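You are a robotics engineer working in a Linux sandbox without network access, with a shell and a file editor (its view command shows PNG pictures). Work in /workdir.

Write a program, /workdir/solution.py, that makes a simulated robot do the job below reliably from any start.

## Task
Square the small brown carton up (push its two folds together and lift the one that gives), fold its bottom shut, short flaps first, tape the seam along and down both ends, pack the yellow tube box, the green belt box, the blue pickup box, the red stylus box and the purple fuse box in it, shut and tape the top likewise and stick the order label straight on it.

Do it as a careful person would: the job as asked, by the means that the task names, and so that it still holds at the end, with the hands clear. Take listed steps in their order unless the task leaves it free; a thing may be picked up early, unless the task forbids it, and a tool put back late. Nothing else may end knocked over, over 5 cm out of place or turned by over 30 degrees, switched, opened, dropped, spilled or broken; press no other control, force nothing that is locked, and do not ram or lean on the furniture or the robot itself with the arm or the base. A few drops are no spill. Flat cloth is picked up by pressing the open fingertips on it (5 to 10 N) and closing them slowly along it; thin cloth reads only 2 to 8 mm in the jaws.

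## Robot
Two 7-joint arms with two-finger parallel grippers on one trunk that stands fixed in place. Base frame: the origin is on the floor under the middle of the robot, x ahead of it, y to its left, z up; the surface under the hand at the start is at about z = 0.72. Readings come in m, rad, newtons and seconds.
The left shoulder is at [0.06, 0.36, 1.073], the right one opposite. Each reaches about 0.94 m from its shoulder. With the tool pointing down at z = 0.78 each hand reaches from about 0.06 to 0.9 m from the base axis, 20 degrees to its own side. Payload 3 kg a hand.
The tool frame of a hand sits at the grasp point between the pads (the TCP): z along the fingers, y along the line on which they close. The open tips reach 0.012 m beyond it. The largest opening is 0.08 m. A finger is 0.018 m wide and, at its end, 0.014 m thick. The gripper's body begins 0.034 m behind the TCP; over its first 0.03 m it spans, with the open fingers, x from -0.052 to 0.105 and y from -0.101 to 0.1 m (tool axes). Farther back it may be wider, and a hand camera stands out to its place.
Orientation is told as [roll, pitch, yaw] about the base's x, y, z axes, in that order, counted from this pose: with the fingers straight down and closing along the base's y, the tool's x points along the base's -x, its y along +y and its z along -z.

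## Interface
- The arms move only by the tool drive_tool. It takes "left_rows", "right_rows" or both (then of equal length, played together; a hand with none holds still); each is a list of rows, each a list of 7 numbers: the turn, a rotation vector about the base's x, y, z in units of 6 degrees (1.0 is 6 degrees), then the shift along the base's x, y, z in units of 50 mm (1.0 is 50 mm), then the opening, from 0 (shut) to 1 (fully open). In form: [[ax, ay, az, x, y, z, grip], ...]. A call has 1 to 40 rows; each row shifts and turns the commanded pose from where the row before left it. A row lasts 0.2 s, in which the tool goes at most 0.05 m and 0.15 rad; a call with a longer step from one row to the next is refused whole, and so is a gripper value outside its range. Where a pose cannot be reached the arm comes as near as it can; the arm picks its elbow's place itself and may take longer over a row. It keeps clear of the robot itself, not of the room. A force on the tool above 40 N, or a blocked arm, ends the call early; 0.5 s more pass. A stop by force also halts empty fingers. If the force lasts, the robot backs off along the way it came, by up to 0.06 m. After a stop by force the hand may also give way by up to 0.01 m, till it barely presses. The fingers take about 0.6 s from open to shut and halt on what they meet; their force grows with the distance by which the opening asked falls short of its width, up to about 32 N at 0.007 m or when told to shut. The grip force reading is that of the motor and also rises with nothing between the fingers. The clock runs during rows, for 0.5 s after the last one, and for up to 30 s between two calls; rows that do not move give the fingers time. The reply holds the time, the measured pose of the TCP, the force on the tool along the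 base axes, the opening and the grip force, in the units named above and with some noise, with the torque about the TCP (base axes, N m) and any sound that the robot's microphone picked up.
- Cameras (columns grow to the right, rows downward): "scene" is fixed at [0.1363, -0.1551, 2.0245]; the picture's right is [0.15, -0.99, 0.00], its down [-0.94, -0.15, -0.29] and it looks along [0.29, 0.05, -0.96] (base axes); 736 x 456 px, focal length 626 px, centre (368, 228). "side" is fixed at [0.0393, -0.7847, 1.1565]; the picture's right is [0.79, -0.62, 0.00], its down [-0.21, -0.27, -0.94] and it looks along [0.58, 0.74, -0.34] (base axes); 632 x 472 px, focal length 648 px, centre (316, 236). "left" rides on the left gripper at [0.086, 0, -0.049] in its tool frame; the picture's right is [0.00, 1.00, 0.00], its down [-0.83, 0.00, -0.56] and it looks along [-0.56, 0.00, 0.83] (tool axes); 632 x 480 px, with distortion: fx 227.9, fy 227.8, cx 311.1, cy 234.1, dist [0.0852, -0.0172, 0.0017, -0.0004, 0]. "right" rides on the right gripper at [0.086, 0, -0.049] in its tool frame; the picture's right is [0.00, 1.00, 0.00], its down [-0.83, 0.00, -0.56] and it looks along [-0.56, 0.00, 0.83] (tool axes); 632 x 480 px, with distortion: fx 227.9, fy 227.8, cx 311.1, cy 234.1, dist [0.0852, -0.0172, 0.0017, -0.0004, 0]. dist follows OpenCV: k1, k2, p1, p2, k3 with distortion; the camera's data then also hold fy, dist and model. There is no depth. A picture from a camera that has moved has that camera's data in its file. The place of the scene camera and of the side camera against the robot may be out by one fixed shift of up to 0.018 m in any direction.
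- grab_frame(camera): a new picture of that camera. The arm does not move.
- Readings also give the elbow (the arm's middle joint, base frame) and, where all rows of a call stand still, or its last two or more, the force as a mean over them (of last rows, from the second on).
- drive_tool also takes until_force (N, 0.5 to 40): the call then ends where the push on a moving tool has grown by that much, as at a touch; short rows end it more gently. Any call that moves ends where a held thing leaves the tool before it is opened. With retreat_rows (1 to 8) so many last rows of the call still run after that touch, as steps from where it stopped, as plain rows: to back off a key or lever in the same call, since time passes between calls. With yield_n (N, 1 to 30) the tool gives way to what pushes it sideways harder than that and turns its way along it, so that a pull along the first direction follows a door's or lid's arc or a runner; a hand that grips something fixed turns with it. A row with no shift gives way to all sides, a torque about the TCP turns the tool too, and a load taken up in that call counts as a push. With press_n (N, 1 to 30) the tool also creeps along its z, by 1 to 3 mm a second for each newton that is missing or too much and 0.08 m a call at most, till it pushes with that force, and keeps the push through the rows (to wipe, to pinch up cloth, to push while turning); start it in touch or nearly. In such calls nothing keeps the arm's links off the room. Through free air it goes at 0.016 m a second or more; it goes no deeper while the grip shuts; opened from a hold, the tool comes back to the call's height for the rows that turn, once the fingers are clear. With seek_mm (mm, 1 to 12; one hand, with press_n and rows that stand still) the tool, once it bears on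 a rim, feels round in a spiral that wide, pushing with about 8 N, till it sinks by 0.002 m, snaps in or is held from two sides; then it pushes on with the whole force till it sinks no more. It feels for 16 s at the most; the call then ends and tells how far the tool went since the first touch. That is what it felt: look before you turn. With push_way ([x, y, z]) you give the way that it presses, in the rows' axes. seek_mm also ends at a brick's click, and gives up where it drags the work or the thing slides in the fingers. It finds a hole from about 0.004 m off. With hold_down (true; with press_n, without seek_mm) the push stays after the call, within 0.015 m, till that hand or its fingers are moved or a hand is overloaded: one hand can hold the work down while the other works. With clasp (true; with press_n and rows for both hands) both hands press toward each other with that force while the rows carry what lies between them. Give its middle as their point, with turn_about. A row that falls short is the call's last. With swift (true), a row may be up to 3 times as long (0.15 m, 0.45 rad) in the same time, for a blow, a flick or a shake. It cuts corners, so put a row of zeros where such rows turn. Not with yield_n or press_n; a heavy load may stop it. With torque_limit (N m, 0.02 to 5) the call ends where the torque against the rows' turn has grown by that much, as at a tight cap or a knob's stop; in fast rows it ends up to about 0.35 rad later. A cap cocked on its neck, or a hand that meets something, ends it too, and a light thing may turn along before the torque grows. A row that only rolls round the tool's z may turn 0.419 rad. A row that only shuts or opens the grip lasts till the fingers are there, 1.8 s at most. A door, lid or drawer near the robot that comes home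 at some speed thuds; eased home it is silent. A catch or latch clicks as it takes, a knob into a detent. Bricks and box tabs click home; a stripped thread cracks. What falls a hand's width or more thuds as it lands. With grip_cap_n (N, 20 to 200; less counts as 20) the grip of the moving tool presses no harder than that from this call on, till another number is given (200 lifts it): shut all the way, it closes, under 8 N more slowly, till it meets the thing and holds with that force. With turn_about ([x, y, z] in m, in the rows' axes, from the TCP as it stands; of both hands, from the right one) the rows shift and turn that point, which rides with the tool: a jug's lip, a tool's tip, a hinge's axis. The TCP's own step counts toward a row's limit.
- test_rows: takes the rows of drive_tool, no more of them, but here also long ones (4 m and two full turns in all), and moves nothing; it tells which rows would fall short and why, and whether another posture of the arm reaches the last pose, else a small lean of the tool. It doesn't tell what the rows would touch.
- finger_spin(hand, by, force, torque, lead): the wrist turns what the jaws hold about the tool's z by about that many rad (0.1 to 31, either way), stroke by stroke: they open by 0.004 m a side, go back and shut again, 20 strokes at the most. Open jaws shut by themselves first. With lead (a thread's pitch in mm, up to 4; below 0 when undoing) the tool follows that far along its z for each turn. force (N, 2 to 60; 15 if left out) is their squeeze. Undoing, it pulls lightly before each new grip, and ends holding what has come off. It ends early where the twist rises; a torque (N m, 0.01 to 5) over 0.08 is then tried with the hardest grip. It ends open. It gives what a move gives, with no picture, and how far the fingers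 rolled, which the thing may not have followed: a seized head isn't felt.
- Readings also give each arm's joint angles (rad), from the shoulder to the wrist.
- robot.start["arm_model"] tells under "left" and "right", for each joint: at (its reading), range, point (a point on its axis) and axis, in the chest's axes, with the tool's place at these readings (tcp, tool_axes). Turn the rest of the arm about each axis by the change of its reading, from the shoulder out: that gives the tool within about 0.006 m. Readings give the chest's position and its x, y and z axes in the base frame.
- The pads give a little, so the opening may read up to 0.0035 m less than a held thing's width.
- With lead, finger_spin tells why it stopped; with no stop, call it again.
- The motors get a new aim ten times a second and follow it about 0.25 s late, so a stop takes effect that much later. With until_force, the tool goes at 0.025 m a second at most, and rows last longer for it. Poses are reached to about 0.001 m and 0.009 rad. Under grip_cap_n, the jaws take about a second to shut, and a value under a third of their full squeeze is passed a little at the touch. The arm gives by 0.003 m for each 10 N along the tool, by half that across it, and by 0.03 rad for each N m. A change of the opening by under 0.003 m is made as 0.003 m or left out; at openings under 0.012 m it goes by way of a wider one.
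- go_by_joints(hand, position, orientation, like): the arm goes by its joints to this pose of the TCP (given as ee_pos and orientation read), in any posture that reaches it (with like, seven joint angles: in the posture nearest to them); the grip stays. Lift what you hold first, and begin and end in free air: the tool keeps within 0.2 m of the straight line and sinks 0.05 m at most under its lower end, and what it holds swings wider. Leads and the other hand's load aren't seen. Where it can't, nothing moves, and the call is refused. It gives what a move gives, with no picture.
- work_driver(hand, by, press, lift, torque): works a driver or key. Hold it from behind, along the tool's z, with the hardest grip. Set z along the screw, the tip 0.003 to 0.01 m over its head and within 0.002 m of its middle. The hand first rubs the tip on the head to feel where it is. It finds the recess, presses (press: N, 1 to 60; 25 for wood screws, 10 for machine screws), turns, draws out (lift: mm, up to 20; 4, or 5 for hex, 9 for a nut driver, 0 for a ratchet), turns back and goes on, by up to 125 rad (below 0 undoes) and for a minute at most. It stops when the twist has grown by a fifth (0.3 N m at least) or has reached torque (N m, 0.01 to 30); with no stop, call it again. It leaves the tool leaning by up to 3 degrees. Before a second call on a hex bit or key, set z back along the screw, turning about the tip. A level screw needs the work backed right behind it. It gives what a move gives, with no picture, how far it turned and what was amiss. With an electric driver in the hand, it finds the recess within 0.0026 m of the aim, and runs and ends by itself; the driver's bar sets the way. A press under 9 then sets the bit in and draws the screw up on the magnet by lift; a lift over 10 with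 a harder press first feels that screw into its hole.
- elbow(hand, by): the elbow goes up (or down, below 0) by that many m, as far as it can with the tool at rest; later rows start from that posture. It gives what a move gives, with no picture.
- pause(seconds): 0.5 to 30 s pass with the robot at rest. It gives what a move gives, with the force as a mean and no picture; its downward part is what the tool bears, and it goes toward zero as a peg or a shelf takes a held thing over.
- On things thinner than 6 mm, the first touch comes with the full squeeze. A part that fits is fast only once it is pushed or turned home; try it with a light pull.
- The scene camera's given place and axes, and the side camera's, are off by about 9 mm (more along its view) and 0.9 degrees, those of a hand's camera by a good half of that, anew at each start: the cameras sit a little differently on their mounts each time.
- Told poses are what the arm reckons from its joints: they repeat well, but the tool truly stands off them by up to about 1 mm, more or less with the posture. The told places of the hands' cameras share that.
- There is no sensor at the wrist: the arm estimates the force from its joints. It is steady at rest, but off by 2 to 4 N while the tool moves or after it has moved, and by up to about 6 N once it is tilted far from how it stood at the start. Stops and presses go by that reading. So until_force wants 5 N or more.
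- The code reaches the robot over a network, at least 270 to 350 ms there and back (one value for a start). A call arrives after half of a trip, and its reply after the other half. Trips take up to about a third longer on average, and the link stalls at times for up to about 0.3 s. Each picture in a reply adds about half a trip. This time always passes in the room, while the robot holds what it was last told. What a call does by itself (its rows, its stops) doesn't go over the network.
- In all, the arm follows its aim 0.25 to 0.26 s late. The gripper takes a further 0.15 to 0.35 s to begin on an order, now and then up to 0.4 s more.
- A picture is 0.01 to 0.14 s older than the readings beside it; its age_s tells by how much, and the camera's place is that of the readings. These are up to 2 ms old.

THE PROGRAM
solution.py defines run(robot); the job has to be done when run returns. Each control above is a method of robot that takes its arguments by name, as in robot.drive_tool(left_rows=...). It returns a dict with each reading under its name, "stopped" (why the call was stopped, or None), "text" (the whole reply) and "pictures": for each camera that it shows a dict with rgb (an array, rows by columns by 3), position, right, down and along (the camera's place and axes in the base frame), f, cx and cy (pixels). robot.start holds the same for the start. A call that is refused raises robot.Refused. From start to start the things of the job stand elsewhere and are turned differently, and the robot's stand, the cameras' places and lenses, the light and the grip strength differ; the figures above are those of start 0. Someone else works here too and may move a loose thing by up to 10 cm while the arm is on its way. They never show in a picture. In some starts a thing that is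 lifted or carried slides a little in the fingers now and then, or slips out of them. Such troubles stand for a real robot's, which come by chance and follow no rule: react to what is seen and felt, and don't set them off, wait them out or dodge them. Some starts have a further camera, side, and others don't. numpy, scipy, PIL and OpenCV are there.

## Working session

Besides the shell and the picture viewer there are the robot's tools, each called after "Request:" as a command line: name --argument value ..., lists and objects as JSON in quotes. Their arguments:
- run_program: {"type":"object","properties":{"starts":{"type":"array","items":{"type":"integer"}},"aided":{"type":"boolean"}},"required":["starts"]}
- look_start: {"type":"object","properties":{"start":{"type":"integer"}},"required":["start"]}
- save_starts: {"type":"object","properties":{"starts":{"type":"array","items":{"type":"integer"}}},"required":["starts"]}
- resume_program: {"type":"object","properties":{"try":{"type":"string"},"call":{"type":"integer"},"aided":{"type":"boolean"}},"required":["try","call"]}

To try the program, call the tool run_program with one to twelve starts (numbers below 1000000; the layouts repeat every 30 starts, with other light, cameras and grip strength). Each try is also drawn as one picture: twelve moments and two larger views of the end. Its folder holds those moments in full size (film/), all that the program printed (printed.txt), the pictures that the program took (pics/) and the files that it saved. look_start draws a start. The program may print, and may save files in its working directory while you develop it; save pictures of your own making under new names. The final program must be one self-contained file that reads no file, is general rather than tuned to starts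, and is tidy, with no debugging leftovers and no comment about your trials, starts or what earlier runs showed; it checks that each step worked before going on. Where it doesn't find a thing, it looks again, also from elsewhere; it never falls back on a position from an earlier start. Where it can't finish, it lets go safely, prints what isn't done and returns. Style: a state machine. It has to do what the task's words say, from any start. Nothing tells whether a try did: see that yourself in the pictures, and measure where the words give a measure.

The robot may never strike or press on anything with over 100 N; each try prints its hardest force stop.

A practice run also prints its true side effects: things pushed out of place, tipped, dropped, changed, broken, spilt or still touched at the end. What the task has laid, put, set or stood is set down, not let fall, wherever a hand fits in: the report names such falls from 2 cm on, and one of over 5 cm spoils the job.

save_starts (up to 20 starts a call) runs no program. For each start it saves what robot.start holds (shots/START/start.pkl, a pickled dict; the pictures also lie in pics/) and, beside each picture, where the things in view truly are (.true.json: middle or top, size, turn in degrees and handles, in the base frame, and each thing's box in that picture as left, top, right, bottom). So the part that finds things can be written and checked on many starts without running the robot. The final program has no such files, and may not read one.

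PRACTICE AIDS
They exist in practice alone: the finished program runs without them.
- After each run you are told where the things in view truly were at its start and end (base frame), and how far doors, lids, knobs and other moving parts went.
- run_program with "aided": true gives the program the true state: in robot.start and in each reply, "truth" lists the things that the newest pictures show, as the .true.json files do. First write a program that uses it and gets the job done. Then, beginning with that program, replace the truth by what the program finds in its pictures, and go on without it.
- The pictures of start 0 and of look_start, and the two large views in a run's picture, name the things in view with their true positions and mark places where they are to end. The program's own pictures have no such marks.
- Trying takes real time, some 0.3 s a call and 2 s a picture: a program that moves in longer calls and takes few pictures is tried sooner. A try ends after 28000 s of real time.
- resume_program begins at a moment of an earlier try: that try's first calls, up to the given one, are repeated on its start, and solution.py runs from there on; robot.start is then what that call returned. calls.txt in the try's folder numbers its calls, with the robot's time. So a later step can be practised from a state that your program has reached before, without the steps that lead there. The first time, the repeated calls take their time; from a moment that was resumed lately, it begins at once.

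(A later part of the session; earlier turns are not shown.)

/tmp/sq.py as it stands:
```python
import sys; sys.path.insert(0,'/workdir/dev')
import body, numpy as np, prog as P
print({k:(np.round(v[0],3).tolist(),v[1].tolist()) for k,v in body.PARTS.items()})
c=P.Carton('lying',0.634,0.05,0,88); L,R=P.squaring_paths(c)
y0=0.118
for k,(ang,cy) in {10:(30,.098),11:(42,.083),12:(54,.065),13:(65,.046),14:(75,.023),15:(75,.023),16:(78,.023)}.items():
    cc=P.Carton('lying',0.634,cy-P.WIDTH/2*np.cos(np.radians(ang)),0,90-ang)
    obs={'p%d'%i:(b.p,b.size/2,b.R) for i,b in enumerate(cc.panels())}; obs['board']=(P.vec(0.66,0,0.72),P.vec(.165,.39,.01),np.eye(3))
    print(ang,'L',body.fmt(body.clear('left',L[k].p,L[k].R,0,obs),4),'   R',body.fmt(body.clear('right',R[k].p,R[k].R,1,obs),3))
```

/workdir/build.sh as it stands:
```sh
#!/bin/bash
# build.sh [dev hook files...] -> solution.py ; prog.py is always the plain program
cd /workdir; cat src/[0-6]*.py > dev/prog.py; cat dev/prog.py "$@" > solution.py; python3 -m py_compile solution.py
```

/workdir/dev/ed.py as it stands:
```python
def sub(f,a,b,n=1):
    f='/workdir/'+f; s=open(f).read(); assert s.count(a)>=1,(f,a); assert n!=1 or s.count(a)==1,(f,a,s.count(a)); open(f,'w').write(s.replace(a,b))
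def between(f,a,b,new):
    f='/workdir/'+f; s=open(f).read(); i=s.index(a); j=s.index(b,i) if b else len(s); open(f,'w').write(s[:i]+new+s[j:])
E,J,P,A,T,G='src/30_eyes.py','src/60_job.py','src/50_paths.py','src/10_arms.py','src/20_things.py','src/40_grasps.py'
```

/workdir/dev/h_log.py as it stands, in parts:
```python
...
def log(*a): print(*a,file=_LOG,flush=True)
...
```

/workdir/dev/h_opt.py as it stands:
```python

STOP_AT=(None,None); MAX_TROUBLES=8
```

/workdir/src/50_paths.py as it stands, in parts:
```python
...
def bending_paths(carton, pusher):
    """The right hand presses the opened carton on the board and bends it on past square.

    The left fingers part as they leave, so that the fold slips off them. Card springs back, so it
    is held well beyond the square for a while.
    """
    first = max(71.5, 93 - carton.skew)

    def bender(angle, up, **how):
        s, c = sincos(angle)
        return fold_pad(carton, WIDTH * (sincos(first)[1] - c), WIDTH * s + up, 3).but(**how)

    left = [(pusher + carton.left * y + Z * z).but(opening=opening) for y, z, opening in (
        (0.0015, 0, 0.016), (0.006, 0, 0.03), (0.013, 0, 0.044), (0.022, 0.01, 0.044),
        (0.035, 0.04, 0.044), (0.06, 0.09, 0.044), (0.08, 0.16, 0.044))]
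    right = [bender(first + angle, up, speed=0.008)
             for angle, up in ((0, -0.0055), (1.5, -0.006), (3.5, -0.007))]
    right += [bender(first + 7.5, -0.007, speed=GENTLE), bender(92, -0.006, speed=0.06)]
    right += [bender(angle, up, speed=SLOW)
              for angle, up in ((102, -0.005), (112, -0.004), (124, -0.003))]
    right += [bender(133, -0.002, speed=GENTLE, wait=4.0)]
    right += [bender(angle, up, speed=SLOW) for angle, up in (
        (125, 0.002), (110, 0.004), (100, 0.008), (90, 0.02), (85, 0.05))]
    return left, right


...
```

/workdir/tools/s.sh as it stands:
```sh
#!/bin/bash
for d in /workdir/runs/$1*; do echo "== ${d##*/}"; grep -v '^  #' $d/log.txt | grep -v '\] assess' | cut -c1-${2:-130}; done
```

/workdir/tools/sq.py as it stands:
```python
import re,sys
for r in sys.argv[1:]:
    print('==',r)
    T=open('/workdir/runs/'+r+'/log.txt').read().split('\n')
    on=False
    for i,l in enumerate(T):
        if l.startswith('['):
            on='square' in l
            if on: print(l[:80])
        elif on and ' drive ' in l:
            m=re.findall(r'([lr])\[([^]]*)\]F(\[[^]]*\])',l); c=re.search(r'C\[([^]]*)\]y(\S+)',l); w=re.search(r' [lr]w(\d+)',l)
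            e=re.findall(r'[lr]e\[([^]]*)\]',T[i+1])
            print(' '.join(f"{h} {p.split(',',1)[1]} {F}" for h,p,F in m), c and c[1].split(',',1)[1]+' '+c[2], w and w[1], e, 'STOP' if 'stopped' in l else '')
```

```bash
cd /workdir; for r in 109_start5028 109_start4029 109_start5029 109_start7020 109_start7026 109_start7038; do python3 tools/sq.py $r | cut -c1-110 | sed -n '1p;6,9p'; done; tools/s.sh 109 100; grep -h "reach" runs/109*/log.txt | cut -c1-200 | head
```

```text
== 109_start5028
l -0.0606,0.7472 [0,10,1] r -0.2842,0.8792 [-1,-4,5] -0.175,0.738 -91t3 73 ['1.6,3.3,-1.2', '0.9,-1.9,2.2'] 
l -0.0616,0.7449 [4,3,-7] r -0.2811,0.8775 [-8,-10,22] -0.176,0.737 -90t3 73 ['0.6,0.8,-3.5', '1.4,-2.4,7.4'] 
l -0.0594,0.7485 [1,1,2] r -0.2775,0.875 [1,-6,11] -0.174,0.732 -90t0 72 ['0.8,-1.5,0.1', '1.9,-2.2,4.3'] 
l -0.0525,0.7491 [0,0,1] r -0.2729,0.8765 [1,-6,13] -0.174,0.732 -90t0 74 ['0.9,-1.6,0.7', '2.0,-2.1,5.5'] 
== 109_start4029
l -0.0588,0.7487 [2,12,0] r -0.2851,0.8787 [1,-5,7] -0.174,0.738 -90t4 73 ['2.1,5.0,0.3', '2.0,-2.9,1.7'] 
l -0.0604,0.745 [3,6,-9] r -0.2814,0.8771 [-6,-9,18] -0.175,0.737 -90t3 73 ['0.2,1.9,-3.4', '2.1,-2.8,7.0'] 
l -0.0583,0.7499 [1,2,0] r -0.2781,0.8747 [-1,-7,12] -0.173,0.732 -91t0 70 ['0.7,-0.5,1.5', '2.0,-2.8,4.0'] 
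l -0.0514,0.7492 [2,0,0] r -0.2743,0.8759 [-3,-8,14] -0.172,0.732 -91t0 72 ['-0.2,-0.6,0.8', '2.0,-3.6,4.9'] 
== 109_start5029
l 0.0894,0.7482 [2,10,-3] r -0.1329,0.8798 [0,-5,8] -0.025,0.738 -90t4 74 ['1.5,2.8,-0.2', '0.4,-1.1,2.8'] 
l 0.0886,0.7459 [2,4,-9] r -0.1294,0.8775 [-4,-8,15] -0.026,0.737 -90t3 74 ['0.4,0.5,-2.5', '0.3,-1.2,7.4'] 
l 0.0914,0.7485 [-1,2,-2] r -0.1251,0.8756 [-2,-7,12] -0.024,0.732 -91t0 72 ['-0.2,-1.2,0.1', '0.6,-0.3,4.9'] 
l 0.0986,0.7476 [0,-2,-1] r -0.1209,0.8767 [-3,-5,14] -0.024,0.732 -90t0 74 ['0.0,-1.0,-0.8', '0.7,-0.6,5.7'] 
== 109_start7020
l -0.0619,0.7485 [3,9,-1] r -0.2852,0.8794 [-2,-4,6] -0.176,0.738 -91t4 74 ['2.3,3.5,0.1', '-0.2,-1.5,2.4'] 
l -0.0624,0.7453 [4,4,-10] r -0.2818,0.8768 [-6,-11,17] -0.177,0.737 -91t3 74 ['1.0,1.5,-3.1', '-0.3,-1.7,6.7'
l -0.0604,0.7492 [1,3,0] r -0.2787,0.8749 [-1,-7,11] -0.176,0.732 -91t0 72 ['0.7,-1.0,0.8', '0.1,-2.0,4.2'] 
l -0.0531,0.7491 [2,1,1] r -0.2736,0.8764 [-3,-8,14] -0.176,0.732 -91t0 74 ['-0.1,-0.7,0.7', '0.2,-1.4,5.4'] 
== 109_start7026
l -0.0601,0.7474 [1,6,0] r -0.2846,0.8793 [-1,-3,4] -0.174,0.738 -90t4 73 ['0.9,3.3,-1.0', '0.6,-2.8,2.3'] 
l -0.0598,0.7451 [4,0,-7] r -0.2819,0.8767 [-2,-7,14] -0.174,0.737 -90t3 72 ['-0.4,2.1,-3.3', '0.9,-3.7,6.6'] 
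l -0.0566,0.7465 [3,-1,-6] r -0.2795,0.8771 [-3,-6,13] -0.172,0.736 -90t3 72 ['0.1,0.8,-1.9', '1.3,-4.6,6.4'] 
l -0.0502,0.7495 [1,-3,0] r -0.2741,0.8743 [1,-4,6] -0.169,0.732 -90t0 70 ['-0.1,0.2,1.1', '0.6,-3.8,3.3'] 
== 109_start7038
l -0.0597,0.7461 [2,7,0] r -0.2834,0.879 [-1,-3,3] -0.175,0.737 -92t3 73 ['0.6,2.8,-2.3', '-0.3,-2.4,2.0'] 
l -0.0599,0.7446 [2,4,-6] r -0.2811,0.8769 [-5,-10,19] -0.175,0.736 -90t3 73 ['0.1,1.1,-3.8', '1.1,-3.7,6.8'] 
l -0.0571,0.7452 [2,3,-7] r -0.2774,0.8775 [-4,-8,16] -0.174,0.736 -90t2 74 ['0.2,-0.6,-3.2', '1.3,-3.3,6.8'] 
l -0.0506,0.7477 [2,0,1] r -0.2732,0.8757 [-1,-6,13] -0.172,0.732 -90t0 72 ['0.5,-1.1,-0.7', '0.8,-3.7,4.7'] 
== 109_start4029
[0] survey t=0 None
  see find_box [0.68, 0.86, 0.86, 0.75, 0.52, 0.53, 0.53, 0.58] 4s ('yellow', [68.7, 10.5, 74.7], 'y
  see find_box [0.56, 0.66, 0.72, 0.62, 0.41, 0.43, 0.47, 0.43] 7s ('green ', [76.7, 7.9, 73.6], 'ya
  see find_box [0.75, 0.76, 0.76, 0.76, 0.6, 0.5, 0.5, 0.61] 12s ('blue p', [50.5, 20.3, 74.3], 'yaw
  see find_box [0.68, 0.86, 0.97] 2s ('red st', [69.2, -9.0, 74.3], 'yaw15', 'tilt0', 'h0.026', [1.4
  see find_box [0.77, 0.79, 0.79, 0.77, 0.59, 0.62, 0.44, 0.45] 3s ('purple', [44.1, 10.5, 74.1], 'y
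[1] clear t=19 lying 0.536 -0.151 y-0.1 s88 [0 0 0 0]
  see find_box [0.94] 0s ('red st', [69.2, -9.0, 74.3], 'yaw14', 'tilt0', 'h0.026', [1.3, -0.9, 0.0]
  see find_carton [0.9] 0s ('lying', 'lying', [1.4, -1.1], [-0.1, -0.6], [0, 0, 0, 0], [0, 0, 0, 0])
[3] square t=80 lying 0.536 -0.151 y-0.1 s87 [0 0 0 0]
  see find_carton [0.77] 0s ('lying', 'lying', [1.5, -1.2], [-0.5, -0.5], [0, 0, 0, 0], [0, 0, 0, 0]
[5] stand t=134 lying 0.539 -0.177 y-0.5 s1 [0 0 0 0]
  see find_carton [0.76] 1s ('inverted', 'inverted', [0.9, -1.3], [-1.0, -0.0], [2, 1, -1, 4], [0, 0
[7] fold_short t=157 inverted 0.514 -0.121 y109.0 s7 [ 2  1 -1  4]
END t=157 grip 0.5
== 109_start5028
[0] survey t=0 None
  see find_box [0.76, 0.91, 0.57, 0.57] 2s ('yellow', [63.7, 10.5, 74.7], 'yaw90', 'tilt0', 'h0.034'
  see find_box [0.57, 0.74, 0.62, 0.62, 0.53, 0.47, 0.36, 0.56] 9s ('green ', [55.6, 10.5, 74.1], 'y
  see find_box [0.84, 0.85, 0.85, 0.84, 0.11, 0.14, 0.14, 0.19] 2s ('blue p', [40.1, 16.9, 74.7], 'y
  see find_box [0.87, 0.99] 1s ('red st', [72.1, 7.9, 73.3], 'yaw145', 'tilt0', 'h0.026', [1.8, -1.6
  see find_box [0.83, 0.87, 0.87, 0.91] 2s ('purple', [38.6, 6.6, 74.1], 'yaw114', 'tilt0', 'h0.022'
[1] square t=15 lying 0.486 -0.151 y-0.2 s88 [0 0 0 0]
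  see find_carton [0.78] 0s ('lying', 'lying', [1.9, 0.5], [0.1, 0.8], [0, 0, 0, 0], [0, 0, 0, 0])
[3] stand t=81 lying 0.487 -0.176 y-0.9 s3 [0 0 0 0]
  see find_carton [0.69] 1s ('inverted', 'inverted', [-0.8, 0.3], [-1.1, -0.4], [1, 1, 1, 2], [0, 0,
[5] fold_short t=104 inverted 0.482 -0.120 y114.9 s7 [1 1 1 2]
END t=104 grip 0.3
== 109_start5029
[0] survey t=0 None
  see find_box [0.61, 0.89, 0.89, 0.44, 0.45, 0.45] 3s ('yellow', [63.7, 25.5, 74.7], 'yaw89', 'tilt
  see find_box [0.71, 0.76, 0.78, 0.64, 0.35, 0.36, 0.36, 0.26] 13s ('green ', [72.1, 25.2, 73.1], '
  see find_box [0.97] 1s ('blue p', [39.0, 34.8, 74.4], 'yaw4', 'tilt20', 'h0.034', [-0.1, 0.4, -0.8
  see find_box [0.95] 1s ('red st', [64.0, -1.0, 74.3], 'yaw118', 'tilt0', 'h0.026', [0.0, -0.8, 0.0
  see find_box [0.87, 0.95] 1s ('purple', [38.3, 21.7, 74.1], 'yaw101', 'tilt0', 'h0.022', [0.0, 0.3
[1] clear t=13 lying 0.484 -0.000 y-0.4 s88 [0 0 0 0]
  see find_box [0.95] 0s ('red st', [64.0, -0.9, 74.3], 'yaw117', 'tilt0', 'h0.026', [-0.1, 0.1, 0.0
  TROUBLE stopped in row 6 (left hand): the held thing left the tool; the commanded pose is now the 
  see find_carton [0.86] 0s ('lying', 'lying', [-0.2, -1.0], [-0.2, -0.8], [0, 0, 0, 0], [0, 0, 0, 0
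[3] clear t=57 lying 0.485 -0.000 y-0.2 s87 [0 0 0 0]
  see find_box [0.54, 0.61, 0.61, 0.66, 0.54, 0.62, 0.62, 0.66] 4s ('yellow', [63.6, 25.4, 74.7], 'y
  see find_box [0.94] 0s ('green ', [71.7, 24.9, 74.2], 'yaw-8', 'tilt17', 'h0.022', [0.8, -2.4, 11.
  see find_box [0.97] 0s ('blue p', [39.0, 34.8, 74.4], 'yaw95', 'tilt20', 'h0.034', [-0.2, 0.1, -0.
  see find_box [0.99] 0s ('red st', [63.9, -0.9, 74.3], 'yaw119', 'tilt0', 'h0.026', [0.3, -1.0, 0.0
  see find_box [0.99] 0s ('purple', [38.3, 21.7, 74.1], 'yaw101', 'tilt0', 'h0.022', [-0.1, -0.1, 0.
  see find_box [1.0] 0s ('red st', [63.9, -0.8, 74.3], 'yaw118', 'tilt0', 'h0.026', [-0.2, -0.5, 0.0
  see find_carton [0.89] 0s ('lying', 'lying', [-0.1, 0.3], [-0.2, -0.5], [0, 0, 0, 0], [0, 0, 0, 0]
[5] square t=104 lying 0.485 -0.000 y-0.2 s88 [0 0 0 0]
  see find_carton [0.73] 0s ('lying', 'lying', [0.2, 0.2], [0.2, 0.7], [0, 0, 0, 0], [0, 0, 0, 0])
[7] stand t=157 lying 0.487 -0.026 y-0.8 s3 [0 0 0 0]
  see find_carton [0.71] 1s ('inverted', 'inverted', [-1.7, 1.1], [-1.4, -0.7], [1, 0, 0, 1], [0, 0,
[9] fold_short t=187 inverted 0.480 0.031 y114.6 s6 [1 0 0 1]
END t=187 grip 0.2
== 109_start7020
[0] survey t=0 None
  see find_box [0.75, 0.87, 0.87, 0.76, 0.6, 0.59, 0.59, 0.6] 4s ('yellow', [68.0, 10.2, 74.7], 'yaw
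  see find_box [0.6, 0.76, 0.62, 0.66, 0.54, 0.52, 0.33, 0.56] 9s ('green ', [60.0, 10.3, 74.1], 'ya
  see find_box [0.63, 0.65, 0.65, 0.73, 0.47, 0.48, 0.48, 0.52] 7s ('blue p', [51.4, 14.9, 74.7], 'y
  see find_box [0.7, 0.9, 0.9] 1s ('red st', [51.4, 6.8, 74.3], 'yaw178', 'tilt0', 'h0.026', [1.4, -
  see find_box [0.79, 0.84, 0.84, 0.79] 2s ('purple', [43.5, 10.4, 74.1], 'yaw90', 'tilt0', 'h0.022'
[1] square t=19 lying 0.527 -0.152 y-0.6 s88 [0 0 0 0]
  see find_carton [0.8] 0s ('lying', 'lying', [-0.5, -0.9], [-0.2, 0.6], [0, 0, 0, 0], [0, 0, 0, 0])
[3] stand t=91 lying 0.526 -0.176 y-1.2 s3 [0 0 0 0]
  see find_carton [0.84] 1s ('inverted', 'inverted', [-0.3, 0.1], [-0.6, 0.4], [1, 0, -1, 2], [0, 0,
[5] fold_short t=114 inverted 0.510 -0.124 y110.4 s7 [ 1  0 -1  2]
END t=114 grip 0.3
== 109_start7026
[0] survey t=0 None
  see find_box [0.64, 0.8, 0.8, 0.87, 0.4, 0.66, 0.66, 0.55] 4s ('yellow', [85.2, 8.5, 74.3], 'yaw-7
  see find_box [0.56, 0.73, 0.46, 0.56, 0.4, 0.44, 0.39, 0.4] 10s ('green ', [70.5, 10.6, 74.1], 'ya
  see find_box [0.84, 0.85, 0.85, 0.84, 0.75, 0.77, 0.77, 0.76] 4s ('blue p', [81.9, 20.2, 74.4], 'y
  see find_box [0.67, 0.91, 0.54, 0.52] 1s ('red st', [62.1, 7.1, 74.3], 'yaw-2', 'tilt0', 'h0.026',
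  see find_box [0.7, 0.7, 0.7, 0.7, 0.48, 0.49, 0.49, 0.49] 4s ('purple', [55.5, 9.4, 74.1], 'yaw40'
[1] square t=12 lying 0.635 -0.150 y-0.0 s88 [0 0 0 0]
  see find_carton [0.76] 0s ('lying', 'lying', [0.6, -0.5], [0.1, 1.0], [0, 0, 0, 0], [0, 0, 0, 0])
[3] stand t=83 lying 0.638 -0.173 y0.1 s5 [0 0 0 0]
  see find_carton [0.81] 1s ('inverted', 'inverted', [-0.3, 0.6], [-1.3, -0.4], [2, 0, -2, -1], [0, 
[5] fold_short t=106 inverted 0.601 -0.117 y92.7 s7 [ 2  0 -2 -1]
END t=106 grip 0.3
== 109_start7038
[0] survey t=0 None
  see find_box [0.77, 0.91, 0.6, 0.61] 2s ('yellow', [63.6, 10.6, 74.7], 'yaw90', 'tilt0', 'h0.034',
  see find_box [0.7, 0.77, 0.72, 0.69, 0.56, 0.48, 0.45, 0.28] 8s ('green ', [55.6, 10.7, 74.1], 'ya
  see find_box [0.85, 0.85, 0.85, 0.85, 0.12, 0.15, 0.15, 0.12] 2s ('blue p', [40.0, 17.1, 74.7], 'y
  see find_box [0.87, 0.99] 1s ('red st', [72.0, 8.2, 73.3], 'yaw-35', 'tilt0', 'h0.026', [0.6, 1.2,
  see find_box [0.86, 0.95] 1s ('purple', [38.4, 6.7, 74.1], 'yaw114', 'tilt0', 'h0.022', [0.4, 1.1,
[1] clear t=17 lying 0.485 -0.149 y0.0 s88 [0 0 0 0]
  see find_box [1.0] 0s ('purple', [38.4, 6.7, 74.1], 'yaw114', 'tilt0', 'h0.022', [0.1, 0.8, 0.0], 
  see find_carton [0.9] 0s ('lying', 'lying', [0.6, 0.2], [0.1, -0.0], [0, 0, 0, 0], [0, 0, 0, 0])
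[3] square t=63 lying 0.486 -0.149 y0.1 s88 [0 0 0 0]
  see find_carton [0.84] 0s ('lying', 'lying', [0.9, 0.6], [-0.4, 0.4], [0, 0, 0, 0], [0, 0, 0, 0])
[5] stand t=115 lying 0.487 -0.173 y-0.4 s3 [0 0 0 0]
  see find_carton [0.81] 1s ('inverted', 'inverted', [-0.3, 1.0], [0.4, 0.2], [1, 1, -2, 2], [0, 0, 
[7] fold_short t=139 inverted 0.483 -0.116 y116.4 s7 [ 1  1 -2  2]
END t=139 grip 0.3
```

```bash
cd /workdir; cat > /tmp/e2.py <<'E'
exec(open('/workdir/dev/ed.py').read())
sub(P,"((0, -0.0055), (1.5, -0.006), (3.5, -0.007))","((0, -0.0035), (1.5, -0.006), (3.5, -0.007))")
E
python3 /tmp/e2.py; ./build.sh dev/h_log.py dev/h_cmp.py dev/h_opt.py
cat > tools/s.sh <<'E'
#!/bin/bash
for d in /workdir/runs/$1*; do echo "== ${d##*/}"; grep -v '^  #' $d/log.txt | grep -v '\] assess' | grep -v '^  see' | cut -c1-${2:-130}; done
E
cat > tools/t.sh <<'E'
#!/bin/bash
# one line of states per run, and the troubles
for d in /workdir/runs/$1*; do echo "== ${d##*/}"; grep -v '^  #' $d/log.txt | grep -v '\] assess' | grep -v '^  see' | awk '/^\[/{printf "%s%s ", $1,$2; next} {printf "\n%s\n", substr($0,1,150)}'; done
E
chmod +x tools/*.sh
```

```text
(no output)
```

Request:
run_program --starts '[7042,7043,7045,7046,7047,7049,7036,7039,7048,7021,7068,7056]' --aided true

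```text
start 7042: the program ran to its end; ended at 731 s after 274 calls; force stops 0; side effects: none; picture: runs/110_start7042/film.png
truly, at the start (base frame, m): small brown carton middle [0.535, 0.068, 0.732], turned -90.0 degrees; yellow tube box middle [0.685, 0.255, 0.747], turned -90.0 degrees; small brown carton inside top [0.498, 0.067, 0.801], turned -90.0 degrees; green belt box middle [0.605, 0.255, 0.741], turned -90.0 degrees; blue pickup box middle [0.466, 0.323, 0.747], turned -180.0 degrees; red stylus box middle [0.687, 0.085, 0.743], turned -159.0 degrees; purple fuse box middle [0.44, 0.255, 0.741], turned -90.0 degrees; order label middle [0.623, -0.258, 0.805], turned -90.0 degrees; small brown carton back wall middle [0.535, -0.067, 0.74], turned to 178.0 degrees (shut 90.0, open 0.0); small brown carton right bottom flap middle [0.461, -0.1, 0.734], turned to -0.0 degrees (shut 90.0, open 0.0); small brown carton back bottom flap middle [0.457, -0.067, 0.74], turned to 0.0 degrees (shut 90.0, open 0.0); small brown carton back top flap middle [0.613, -0.067, 0.74], turned to 0.0 degrees (shut 90.0, open 0.0); packing job board middle [0.56, -0.05, 0.725], turned -90.0 degrees; label feeder middle [0.661, -0.258, 0.767], turned -90.0 degrees; small brown carton front bottom flap middle [0.457, 0.068, 0.732], turned to 0.0 degrees (shut 90.0, open 0.0); small brown carton front top flap middle [0.613, 0.068, 0.732], turned to 0.0 degrees (shut 90.0, open 0.0)
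truly, at the end (base frame, m): small brown carton middle [0.532, -0.06, 0.775], turned -159.0 degrees; yellow tube box middle [0.546, 0.028, 0.754], turned 21.0 degrees; small brown carton inside top [0.507, 0.005, 0.738], turned -159.0 degrees; green belt box middle [0.545, 0.028, 0.782], turned 21.0 degrees; blue pickup box middle [0.445, -0.014, 0.754], turned 109.0 degrees; red stylus box middle [0.495, -0.013, 0.746], turned -69.0 degrees; purple fuse box middle [0.445, -0.013, 0.782], turned -160.0 degrees; order label middle [0.49, 0.038, 0.82], turned -68.0 degrees; small brown carton back top flap middle [0.488, 0.035, 0.818], turned to 90.3 degrees (shut 90.0, open 0.0); small brown carton front top flap middle [0.519, -0.028, 0.818], turned to 90.3 degrees (shut 90.0, open 0.0); small brown carton back wall middle [0.475, 0.067, 0.775], turned to 92.8 degrees (shut 90.0, open 0.0); small brown carton left top flap middle [0.567, 0.026, 0.814], turned to 90.0 degrees (shut 90.0, open 0.0); small brown carton right top flap middle [0.44, -0.02, 0.814], turned to 90.0 degrees (shut 90.0, open 0.0); label feeder middle [0.661, -0.258, 0.767], turned -90.0 degrees; small brown carton left wall middle [0.598, 0.041, 0.775], turned to 87.2 degrees (shut 90.0, open 0.0); small brown carton right wall middle [0.409, -0.034, 0.775], turned to 87.2 degrees (shut 90.0, open 0.0)
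truly, parts that move: small brown carton back wall turns from 90 (shut) to 0 (open) degrees: 178 at the start, 88.9 to 178 on the way, 92.8 at the end; small brown carton right bottom flap turns from 90 (shut) to 0 (open) degrees: -0 at the start, -0 to 91.1 on the way, 89.7 at the end; small brown carton back bottom flap turns from 90 (shut) to 0 (open) degrees: 0 at the start, -1.5 to 90.3 on the way, 90 at the end; small brown carton back top flap turns from 90 (shut) to 0 (open) degrees: 0 at the start, -101.2 to 90.3 on the way, 90.3 at the end; small brown carton front bottom flap turns from 90 (shut) to 0 (open) degrees: 0 at the start, 0 to 90.4 on the way, 90.1 at the end; small brown carton front top flap turns from 90 (shut) to 0 (open) degrees: 0 at the start, -100.4 to 90.4 on the way, 90.3 at the end; small brown carton left bottom flap turns from 90 (shut) to 0 (open) degrees: 0 at the start, 0 to 90.6 on the way, 89.7 at the end; small brown carton left wall turns from 90 (shut) to 0 (open) degrees: 2 at the start, 2 to 91.1 on the way, 87.2 at the end
In 'press_label': stopped in row 6 (right hand): the arm was blocked; the commanded pose is now the measured one
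The carton is packed, taped and labelled.

start 7043: the program ran to its end; ended at 798 s after 299 calls; force stops 2, the hardest at 40 N; side effects: none; picture: runs/110_start7043/film.png
truly, at the start (base frame, m): small brown carton middle [0.435, 0.018, 0.732], turned -90.0 degrees; yellow tube box middle [0.585, 0.205, 0.747], turned -90.0 degrees; small brown carton inside top [0.398, 0.017, 0.801], turned -90.0 degrees; green belt box middle [0.505, 0.205, 0.741], turned -90.0 degrees; blue pickup box middle [0.325, 0.288, 0.747], turned 151.0 degrees; red stylus box middle [0.42, 0.17, 0.743], turned -90.0 degrees; purple fuse box middle [0.34, 0.205, 0.741], turned -90.0 degrees; order label middle [0.523, -0.308, 0.805], turned -90.0 degrees; carton leaflet middle [0.733, -0.1, 0.853], turned -90.0 degrees; label feeder middle [0.561, -0.308, 0.767], turned -90.0 degrees; small brown carton back top flap middle [0.513, -0.117, 0.74], turned to 0.0 degrees (shut 90.0, open 0.0); small brown carton right top flap middle [0.509, -0.15, 0.734], turned to -0.0 degrees (shut 90.0, open 0.0); small brown carton back wall middle [0.435, -0.117, 0.74], turned to 178.0 degrees (shut 90.0, open 0.0); packing job board middle [0.46, -0.1, 0.725], turned -90.0 degrees; small brown carton left top flap middle [0.509, 0.05, 0.738], turned to 0.0 degrees (shut 90.0, open 0.0); small brown carton right wall middle [0.435, -0.15, 0.734], turned to 2.0 degrees (shut 90.0, open 0.0)
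truly, at the end (base frame, m): small brown carton middle [0.439, -0.074, 0.775], turned -145.0 degrees; yellow tube box middle [0.433, 0.017, 0.754], turned 35.0 degrees; small brown carton inside top [0.399, -0.018, 0.738], turned -145.0 degrees; green belt box middle [0.431, 0.016, 0.782], turned 35.0 degrees; blue pickup box middle [0.344, -0.049, 0.754], turned 35.0 degrees; red stylus box middle [0.392, -0.037, 0.746], turned 124.0 degrees; purple fuse box middle [0.346, -0.049, 0.782], turned -146.0 degrees; order label middle [0.376, 0.01, 0.82], turned -55.0 degrees; small brown carton front top flap middle [0.419, -0.046, 0.818], turned to 90.3 degrees (shut 90.0, open 0.0); small brown carton back top flap middle [0.373, 0.007, 0.818], turned to 90.3 degrees (shut 90.0, open 0.0); small brown carton back wall middle [0.353, 0.035, 0.775], turned to 92.9 degrees (shut 90.0, open 0.0); small brown carton left top flap middle [0.452, 0.018, 0.814], turned to 90.0 degrees (shut 90.0, open 0.0); small brown carton right top flap middle [0.34, -0.057, 0.814], turned to 90.0 degrees (shut 90.0, open 0.0); packing job board middle [0.46, -0.1, 0.725], turned -90.0 degrees; small brown carton left wall middle [0.479, 0.039, 0.775], turned to 87.1 degrees (shut 90.0, open 0.0); small brown carton right wall middle [0.313, -0.078, 0.775], turned to 87.1 degrees (shut 90.0, open 0.0)
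truly, parts that move: small brown carton back top flap turns from 90 (shut) to 0 (open) degrees: 0 at the start, -101 to 90.3 on the way, 90.3 at the end; small brown carton right top flap turns from 90 (shut) to 0 (open) degrees: -0 at the start, -0 to 90.8 on the way, 90 at the end; small brown carton back wall turns from 90 (shut) to 0 (open) degrees: 178 at the start, 85.4 to 178 on the way, 92.9 at the end; small brown carton left top flap turns from 90 (shut) to 0 (open) degrees: 0 at the start, 0 to 90.6 on the way, 90 at the end; small brown carton right wall turns from 90 (shut) to 0 (open) degrees: 2 at the start, 2 to 94.6 on the way, 87.1 at the end; small brown carton left wall turns from 90 (shut) to 0 (open) degrees: 2 at the start, 2 to 94.6 on the way, 87.1 at the end; small brown carton left bottom flap turns from 90 (shut) to 0 (open) degrees: 0 at the start, 0 to 90.7 on the way, 89.7 at the end; small brown carton front top flap turns from 90 (shut) to 0 (open) degrees: 0 at the start, -100.2 to 90.4 on the way, 90.3 at the end
In 'square': stopped in row 9 (right hand): the force on the tool passed its limit at 40 N (the readings are from after the stop); the commanded pose is now the measured one
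In 'square': stopped in row 17 (right hand): the force on the tool passed its limit at 40 N (the readings are from after the stop); the commanded pose is now the measured one
In 'pack': the yellow tube box is not between the fingers
The carton is packed, taped and labelled.

start 7045: the program ran to its end; ended at 722 s after 257 calls; force stops 0; side effects: none; picture: runs/110_start7045/film.png
truly, at the start (base frame, m): small brown carton middle [0.435, 0.018, 0.732], turned -90.0 degrees; yellow tube box middle [0.585, 0.205, 0.747], turned -90.0 degrees; small brown carton inside top [0.398, 0.017, 0.801], turned -90.0 degrees; green belt box middle [0.505, 0.205, 0.741], turned -90.0 degrees; blue pickup box middle [0.42, 0.25, 0.747], turned -90.0 degrees; red stylus box middle [0.42, 0.17, 0.743], turned -90.0 degrees; purple fuse box middle [0.34, 0.205, 0.741], turned -90.0 degrees; order label middle [0.523, -0.308, 0.805], turned -90.0 degrees; small brown carton back top flap middle [0.513, -0.117, 0.74], turned to 0.0 degrees (shut 90.0, open 0.0); small brown carton back wall middle [0.435, -0.117, 0.74], turned to 178.0 degrees (shut 90.0, open 0.0); packing job board middle [0.46, -0.1, 0.725], turned -90.0 degrees; small brown carton right top flap middle [0.509, -0.15, 0.734], turned to -0.0 degrees (shut 90.0, open 0.0); small brown carton right wall middle [0.435, -0.15, 0.734], turned to 2.0 degrees (shut 90.0, open 0.0); small brown carton front top flap middle [0.513, 0.018, 0.732], turned to 0.0 degrees (shut 90.0, open 0.0); small brown carton left top flap middle [0.509, 0.05, 0.738], turned to 0.0 degrees (shut 90.0, open 0.0); small brown carton back bottom flap middle [0.357, -0.117, 0.74], turned to 0.0 degrees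 (shut 90.0, open 0.0)
truly, at the end (base frame, m): small brown carton middle [0.442, -0.071, 0.775], turned -145.0 degrees; yellow tube box middle [0.435, 0.019, 0.754], turned 36.0 degrees; small brown carton inside top [0.402, -0.014, 0.738], turned -145.0 degrees; green belt box middle [0.433, 0.018, 0.782], turned 35.0 degrees; blue pickup box middle [0.35, -0.046, 0.754], turned -146.0 degrees; red stylus box middle [0.396, -0.034, 0.746], turned 124.0 degrees; purple fuse box middle [0.35, -0.045, 0.782], turned -145.0 degrees; order label middle [0.379, 0.014, 0.82], turned -54.0 degrees; small brown carton front top flap middle [0.422, -0.043, 0.818], turned to 90.3 degrees (shut 90.0, open 0.0); small brown carton back top flap middle [0.377, 0.01, 0.818], turned to 90.3 degrees (shut 90.0, open 0.0); small brown carton back wall middle [0.357, 0.038, 0.775], turned to 92.9 degrees (shut 90.0, open 0.0); small brown carton left top flap middle [0.455, 0.022, 0.814], turned to 90.0 degrees (shut 90.0, open 0.0); small brown carton right top flap middle [0.344, -0.054, 0.814], turned to 90.0 degrees (shut 90.0, open 0.0); packing job board middle [0.46, -0.1, 0.725], turned -90.0 degrees; small brown carton left wall middle [0.482, 0.043, 0.775], turned to 87.1 degrees (shut 90.0, open 0.0); small brown carton right wall middle [0.316, -0.075, 0.775], turned to 87.1 degrees (shut 90.0, open 0.0)
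truly, parts that move: small brown carton back top flap turns from 90 (shut) to 0 (open) degrees: 0 at the start, -100.5 to 90.3 on the way, 90.3 at the end; small brown carton back wall turns from 90 (shut) to 0 (open) degrees: 178 at the start, 88.7 to 178 on the way, 92.9 at the end; small brown carton right top flap turns from 90 (shut) to 0 (open) degrees: -0 at the start, -0 to 90.9 on the way, 90 at the end; small brown carton right wall turns from 90 (shut) to 0 (open) degrees: 2 at the start, 2 to 91.3 on the way, 87.1 at the end; small brown carton front top flap turns from 90 (shut) to 0 (open) degrees: 0 at the start, -101.4 to 90.4 on the way, 90.3 at the end; small brown carton left top flap turns from 90 (shut) to 0 (open) degrees: 0 at the start, 0 to 90.6 on the way, 90 at the end; small brown carton back bottom flap turns from 90 (shut) to 0 (open) degrees: 0 at the start, -1.5 to 90.3 on the way, 90 at the end; small brown carton left wall turns from 90 (shut) to 0 (open) degrees: 2 at the start, 2 to 91.3 on the way, 87.1 at the end
The carton is packed, taped and labelled.

start 7046: the program ran to its end; ended at 695 s after 253 calls; force stops 1, the hardest at 40 N; side effects: none; picture: runs/110_start7046/film.png
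truly, at the start (base frame, m): small brown carton middle [0.535, 0.118, 0.732], turned -90.0 degrees; yellow tube box middle [0.685, 0.305, 0.747], turned -90.0 degrees; small brown carton inside top [0.498, 0.117, 0.801], turned -90.0 degrees; green belt box middle [0.605, 0.305, 0.741], turned -90.0 degrees; blue pickup box middle [0.469, 0.373, 0.747], turned 79.0 degrees; red stylus box middle [0.759, 0.277, 0.733], turned 56.0 degrees; purple fuse box middle [0.44, 0.305, 0.741], turned -90.0 degrees; order label middle [0.623, -0.208, 0.805], turned -90.0 degrees; small brown carton back bottom flap middle [0.457, -0.017, 0.74], turned to 0.0 degrees (shut 90.0, open 0.0); small brown carton back wall middle [0.535, -0.017, 0.74], turned to 178.0 degrees (shut 90.0, open 0.0); small brown carton right bottom flap middle [0.461, -0.05, 0.734], turned to -0.0 degrees (shut 90.0, open 0.0); packing job board middle [0.56, 0.0, 0.725], turned -90.0 degrees; small brown carton back top flap middle [0.613, -0.017, 0.74], turned to 0.0 degrees (shut 90.0, open 0.0); small brown carton front bottom flap middle [0.457, 0.118, 0.732], turned to 0.0 degrees (shut 90.0, open 0.0); label feeder middle [0.661, -0.208, 0.767], turned -90.0 degrees; small brown carton left bottom flap middle [0.461, 0.15, 0.738], turned to 0.0 degrees (shut 90.0, open 0.0)
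truly, at the end (base frame, m): small brown carton middle [0.527, -0.047, 0.775], turned -159.0 degrees; yellow tube box middle [0.541, 0.037, 0.754], turned 20.0 degrees; small brown carton inside top [0.503, 0.017, 0.738], turned -159.0 degrees; green belt box middle [0.541, 0.037, 0.782], turned 20.0 degrees; blue pickup box middle [0.444, -0.004, 0.754], turned 20.0 degrees; red stylus box middle [0.492, -0.003, 0.746], turned -70.0 degrees; purple fuse box middle [0.445, -0.003, 0.782], turned -160.0 degrees; order label middle [0.49, 0.052, 0.821], turned -69.0 degrees; small brown carton back top flap middle [0.485, 0.048, 0.818], turned to 90.3 degrees (shut 90.0, open 0.0); small brown carton front top flap middle [0.515, -0.015, 0.818], turned to 90.3 degrees (shut 90.0, open 0.0); small brown carton back wall middle [0.472, 0.08, 0.775], turned to 92.8 degrees (shut 90.0, open 0.0); small brown carton right top flap middle [0.436, -0.006, 0.814], turned to 90.0 degrees (shut 90.0, open 0.0); small brown carton left top flap middle [0.563, 0.039, 0.814], turned to 90.0 degrees (shut 90.0, open 0.0); label feeder middle [0.662, -0.208, 0.767], turned -90.0 degrees; small brown carton left wall middle [0.595, 0.053, 0.775], turned to 87.2 degrees (shut 90.0, open 0.0); small brown carton right wall middle [0.405, -0.02, 0.775], turned to 87.2 degrees (shut 90.0, open 0.0)
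truly, parts that move: small brown carton back bottom flap turns from 90 (shut) to 0 (open) degrees: 0 at the start, -1.5 to 90.3 on the way, 90 at the end; small brown carton back wall turns from 90 (shut) to 0 (open) degrees: 178 at the start, 84.4 to 178 on the way, 92.8 at the end; small brown carton right bottom flap turns from 90 (shut) to 0 (open) degrees: -0 at the start, -0 to 90.4 on the way, 89.7 at the end; small brown carton back top flap turns from 90 (shut) to 0 (open) degrees: 0 at the start, -100.8 to 90.3 on the way, 90.3 at the end; small brown carton front bottom flap turns from 90 (shut) to 0 (open) degrees: 0 at the start, 0 to 90.4 on the way, 90 at the end; small brown carton left bottom flap turns from 90 (shut) to 0 (open) degrees: 0 at the start, 0 to 90.5 on the way, 89.7 at the end; small brown carton left wall turns from 90 (shut) to 0 (open) degrees: 2 at the start, 2 to 95.6 on the way, 87.2 at the end; small brown carton left top flap turns from 90 (shut) to 0 (open) degrees: 0 at the start, 0 to 90.3 on the way, 90 at the end
In 'square': stopped in row 6 (right hand): the force on the tool passed its limit at 40 N (the readings are from after the stop); the commanded pose is now the measured one
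The carton is packed, taped and labelled.

start 7047: the program ran to its end; ended at 797 s after 299 calls; force stops 2, the hardest at 40 N; side effects: none; picture: runs/110_start7047/film.png
truly, at the start (base frame, m): small brown carton middle [0.485, 0.068, 0.732], turned -90.0 degrees; yellow tube box middle [0.72, 0.23, 0.737], turned 48.0 degrees; small brown carton inside top [0.448, 0.067, 0.801], turned -90.0 degrees; green belt box middle [0.555, 0.255, 0.741], turned -90.0 degrees; blue pickup box middle [0.427, 0.356, 0.743], turned -5.0 degrees; red stylus box middle [0.47, 0.22, 0.743], turned -90.0 degrees; purple fuse box middle [0.394, 0.201, 0.741], turned 161.0 degrees; order label middle [0.573, -0.258, 0.805], turned -90.0 degrees; small brown carton back wall middle [0.485, -0.067, 0.74], turned to 178.0 degrees (shut 90.0, open 0.0); small brown carton back bottom flap middle [0.407, -0.067, 0.74], turned to 0.0 degrees (shut 90.0, open 0.0); small brown carton back top flap middle [0.563, -0.067, 0.74], turned to 0.0 degrees (shut 90.0, open 0.0); packing job board middle [0.51, -0.05, 0.725], turned -90.0 degrees; small brown carton left wall middle [0.485, 0.1, 0.738], turned to 2.0 degrees (shut 90.0, open 0.0); small brown carton front bottom flap middle [0.407, 0.068, 0.732], turned to 0.0 degrees (shut 90.0, open 0.0); small brown carton front top flap middle [0.563, 0.068, 0.732], turned to 0.0 degrees (shut 90.0, open 0.0); small brown carton left bottom flap middle [0.411, 0.1, 0.738], turned to 0.0 degrees (shut 90.0, open 0.0)
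truly, at the end (base frame, m): small brown carton middle [0.494, -0.031, 0.775], turned -150.0 degrees; yellow tube box middle [0.496, 0.056, 0.754], turned -151.0 degrees; small brown carton inside top [0.46, 0.029, 0.738], turned -150.0 degrees; green belt box middle [0.496, 0.056, 0.782], turned 30.0 degrees; blue pickup box middle [0.405, 0.0, 0.754], turned -61.0 degrees; red stylus box middle [0.454, 0.009, 0.746], turned 119.0 degrees; purple fuse box middle [0.404, 0.002, 0.782], turned 29.0 degrees; order label middle [0.441, 0.062, 0.82], turned -61.0 degrees; small brown carton back top flap middle [0.437, 0.056, 0.818], turned to 90.3 degrees (shut 90.0, open 0.0); small brown carton front top flap middle [0.477, -0.001, 0.818], turned to 90.3 degrees (shut 90.0, open 0.0); small brown carton back wall middle [0.419, 0.085, 0.775], turned to 92.9 degrees (shut 90.0, open 0.0); small brown carton right top flap middle [0.398, -0.005, 0.814], turned to 90.0 degrees (shut 90.0, open 0.0); small brown carton left top flap middle [0.516, 0.059, 0.814], turned to 90.0 degrees (shut 90.0, open 0.0); packing job board middle [0.51, -0.05, 0.725], turned -90.0 degrees; small brown carton left wall middle [0.545, 0.078, 0.775], turned to 87.1 degrees (shut 90.0, open 0.0); small brown carton right wall middle [0.369, -0.024, 0.775], turned to 87.1 degrees (shut 90.0, open 0.0)
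truly, parts that move: small brown carton back wall turns from 90 (shut) to 0 (open) degrees: 178 at the start, 84.7 to 178 on the way, 92.9 at the end; small brown carton back bottom flap turns from 90 (shut) to 0 (open) degrees: 0 at the start, -1.5 to 90.3 on the way, 90 at the end; small brown carton back top flap turns from 90 (shut) to 0 (open) degrees: 0 at the start, -100.3 to 90.3 on the way, 90.3 at the end; small brown carton left wall turns from 90 (shut) to 0 (open) degrees: 2 at the start, 2 to 95.4 on the way, 87.1 at the end; small brown carton front bottom flap turns from 90 (shut) to 0 (open) degrees: 0 at the start, 0 to 90.4 on the way, 90 at the end; small brown carton front top flap turns from 90 (shut) to 0 (open) degrees: 0 at the start, -100.2 to 90.4 on the way, 90.3 at the end; small brown carton left bottom flap turns from 90 (shut) to 0 (open) degrees: 0 at the start, 0 to 90.3 on the way, 89.7 at the end; small brown carton left top flap turns from 90 (shut) to 0 (open) degrees: 0 at the start, 0 to 90 on the way, 90 at the end
In 'square': stopped in row 9 (right hand): the force on the tool passed its limit at 40 N (the readings are from after the stop); the commanded pose is now the measured one
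In 'square': stopped in row 9 (right hand): the force on the tool passed its limit at 40 N (the readings are from after the stop); the commanded pose is now the measured one
The carton is packed, taped and labelled.

start 7049: the program ran to its end; ended at 747 s after 289 calls; force stops 1, the hardest at 40 N; side effects: none; picture: runs/110_start7049/film.png
truly, at the start (base frame, m): small brown carton middle [0.58, 0.057, 0.732], turned -90.0 degrees; yellow tube box middle [0.729, 0.245, 0.747], turned -90.0 degrees; small brown carton inside top [0.543, 0.057, 0.801], turned -90.0 degrees; green belt box middle [0.649, 0.245, 0.741], turned -90.0 degrees; blue pickup box middle [0.444, 0.322, 0.747], turned -173.0 degrees; red stylus box middle [0.564, 0.21, 0.743], turned -90.0 degrees; purple fuse box middle [0.484, 0.245, 0.741], turned -90.0 degrees; order label middle [0.669, -0.268, 0.805], turned -90.0 degrees; small brown carton right wall middle [0.581, -0.11, 0.734], turned to 2.0 degrees (shut 90.0, open 0.0); small brown carton back wall middle [0.58, -0.078, 0.74], turned to 178.0 degrees (shut 90.0, open 0.0); small brown carton right bottom flap middle [0.507, -0.11, 0.734], turned to -0.0 degrees (shut 90.0, open 0.0); small brown carton back bottom flap middle [0.503, -0.078, 0.74], turned to 0.0 degrees (shut 90.0, open 0.0); label feeder middle [0.707, -0.268, 0.767], turned -90.0 degrees; small brown carton right top flap middle [0.654, -0.11, 0.734], turned to -0.0 degrees (shut 90.0, open 0.0); small brown carton back top flap middle [0.658, -0.077, 0.74], turned to 0.0 degrees (shut 90.0, open 0.0); packing job board middle [0.605, -0.06, 0.725], turned -90.0 degrees
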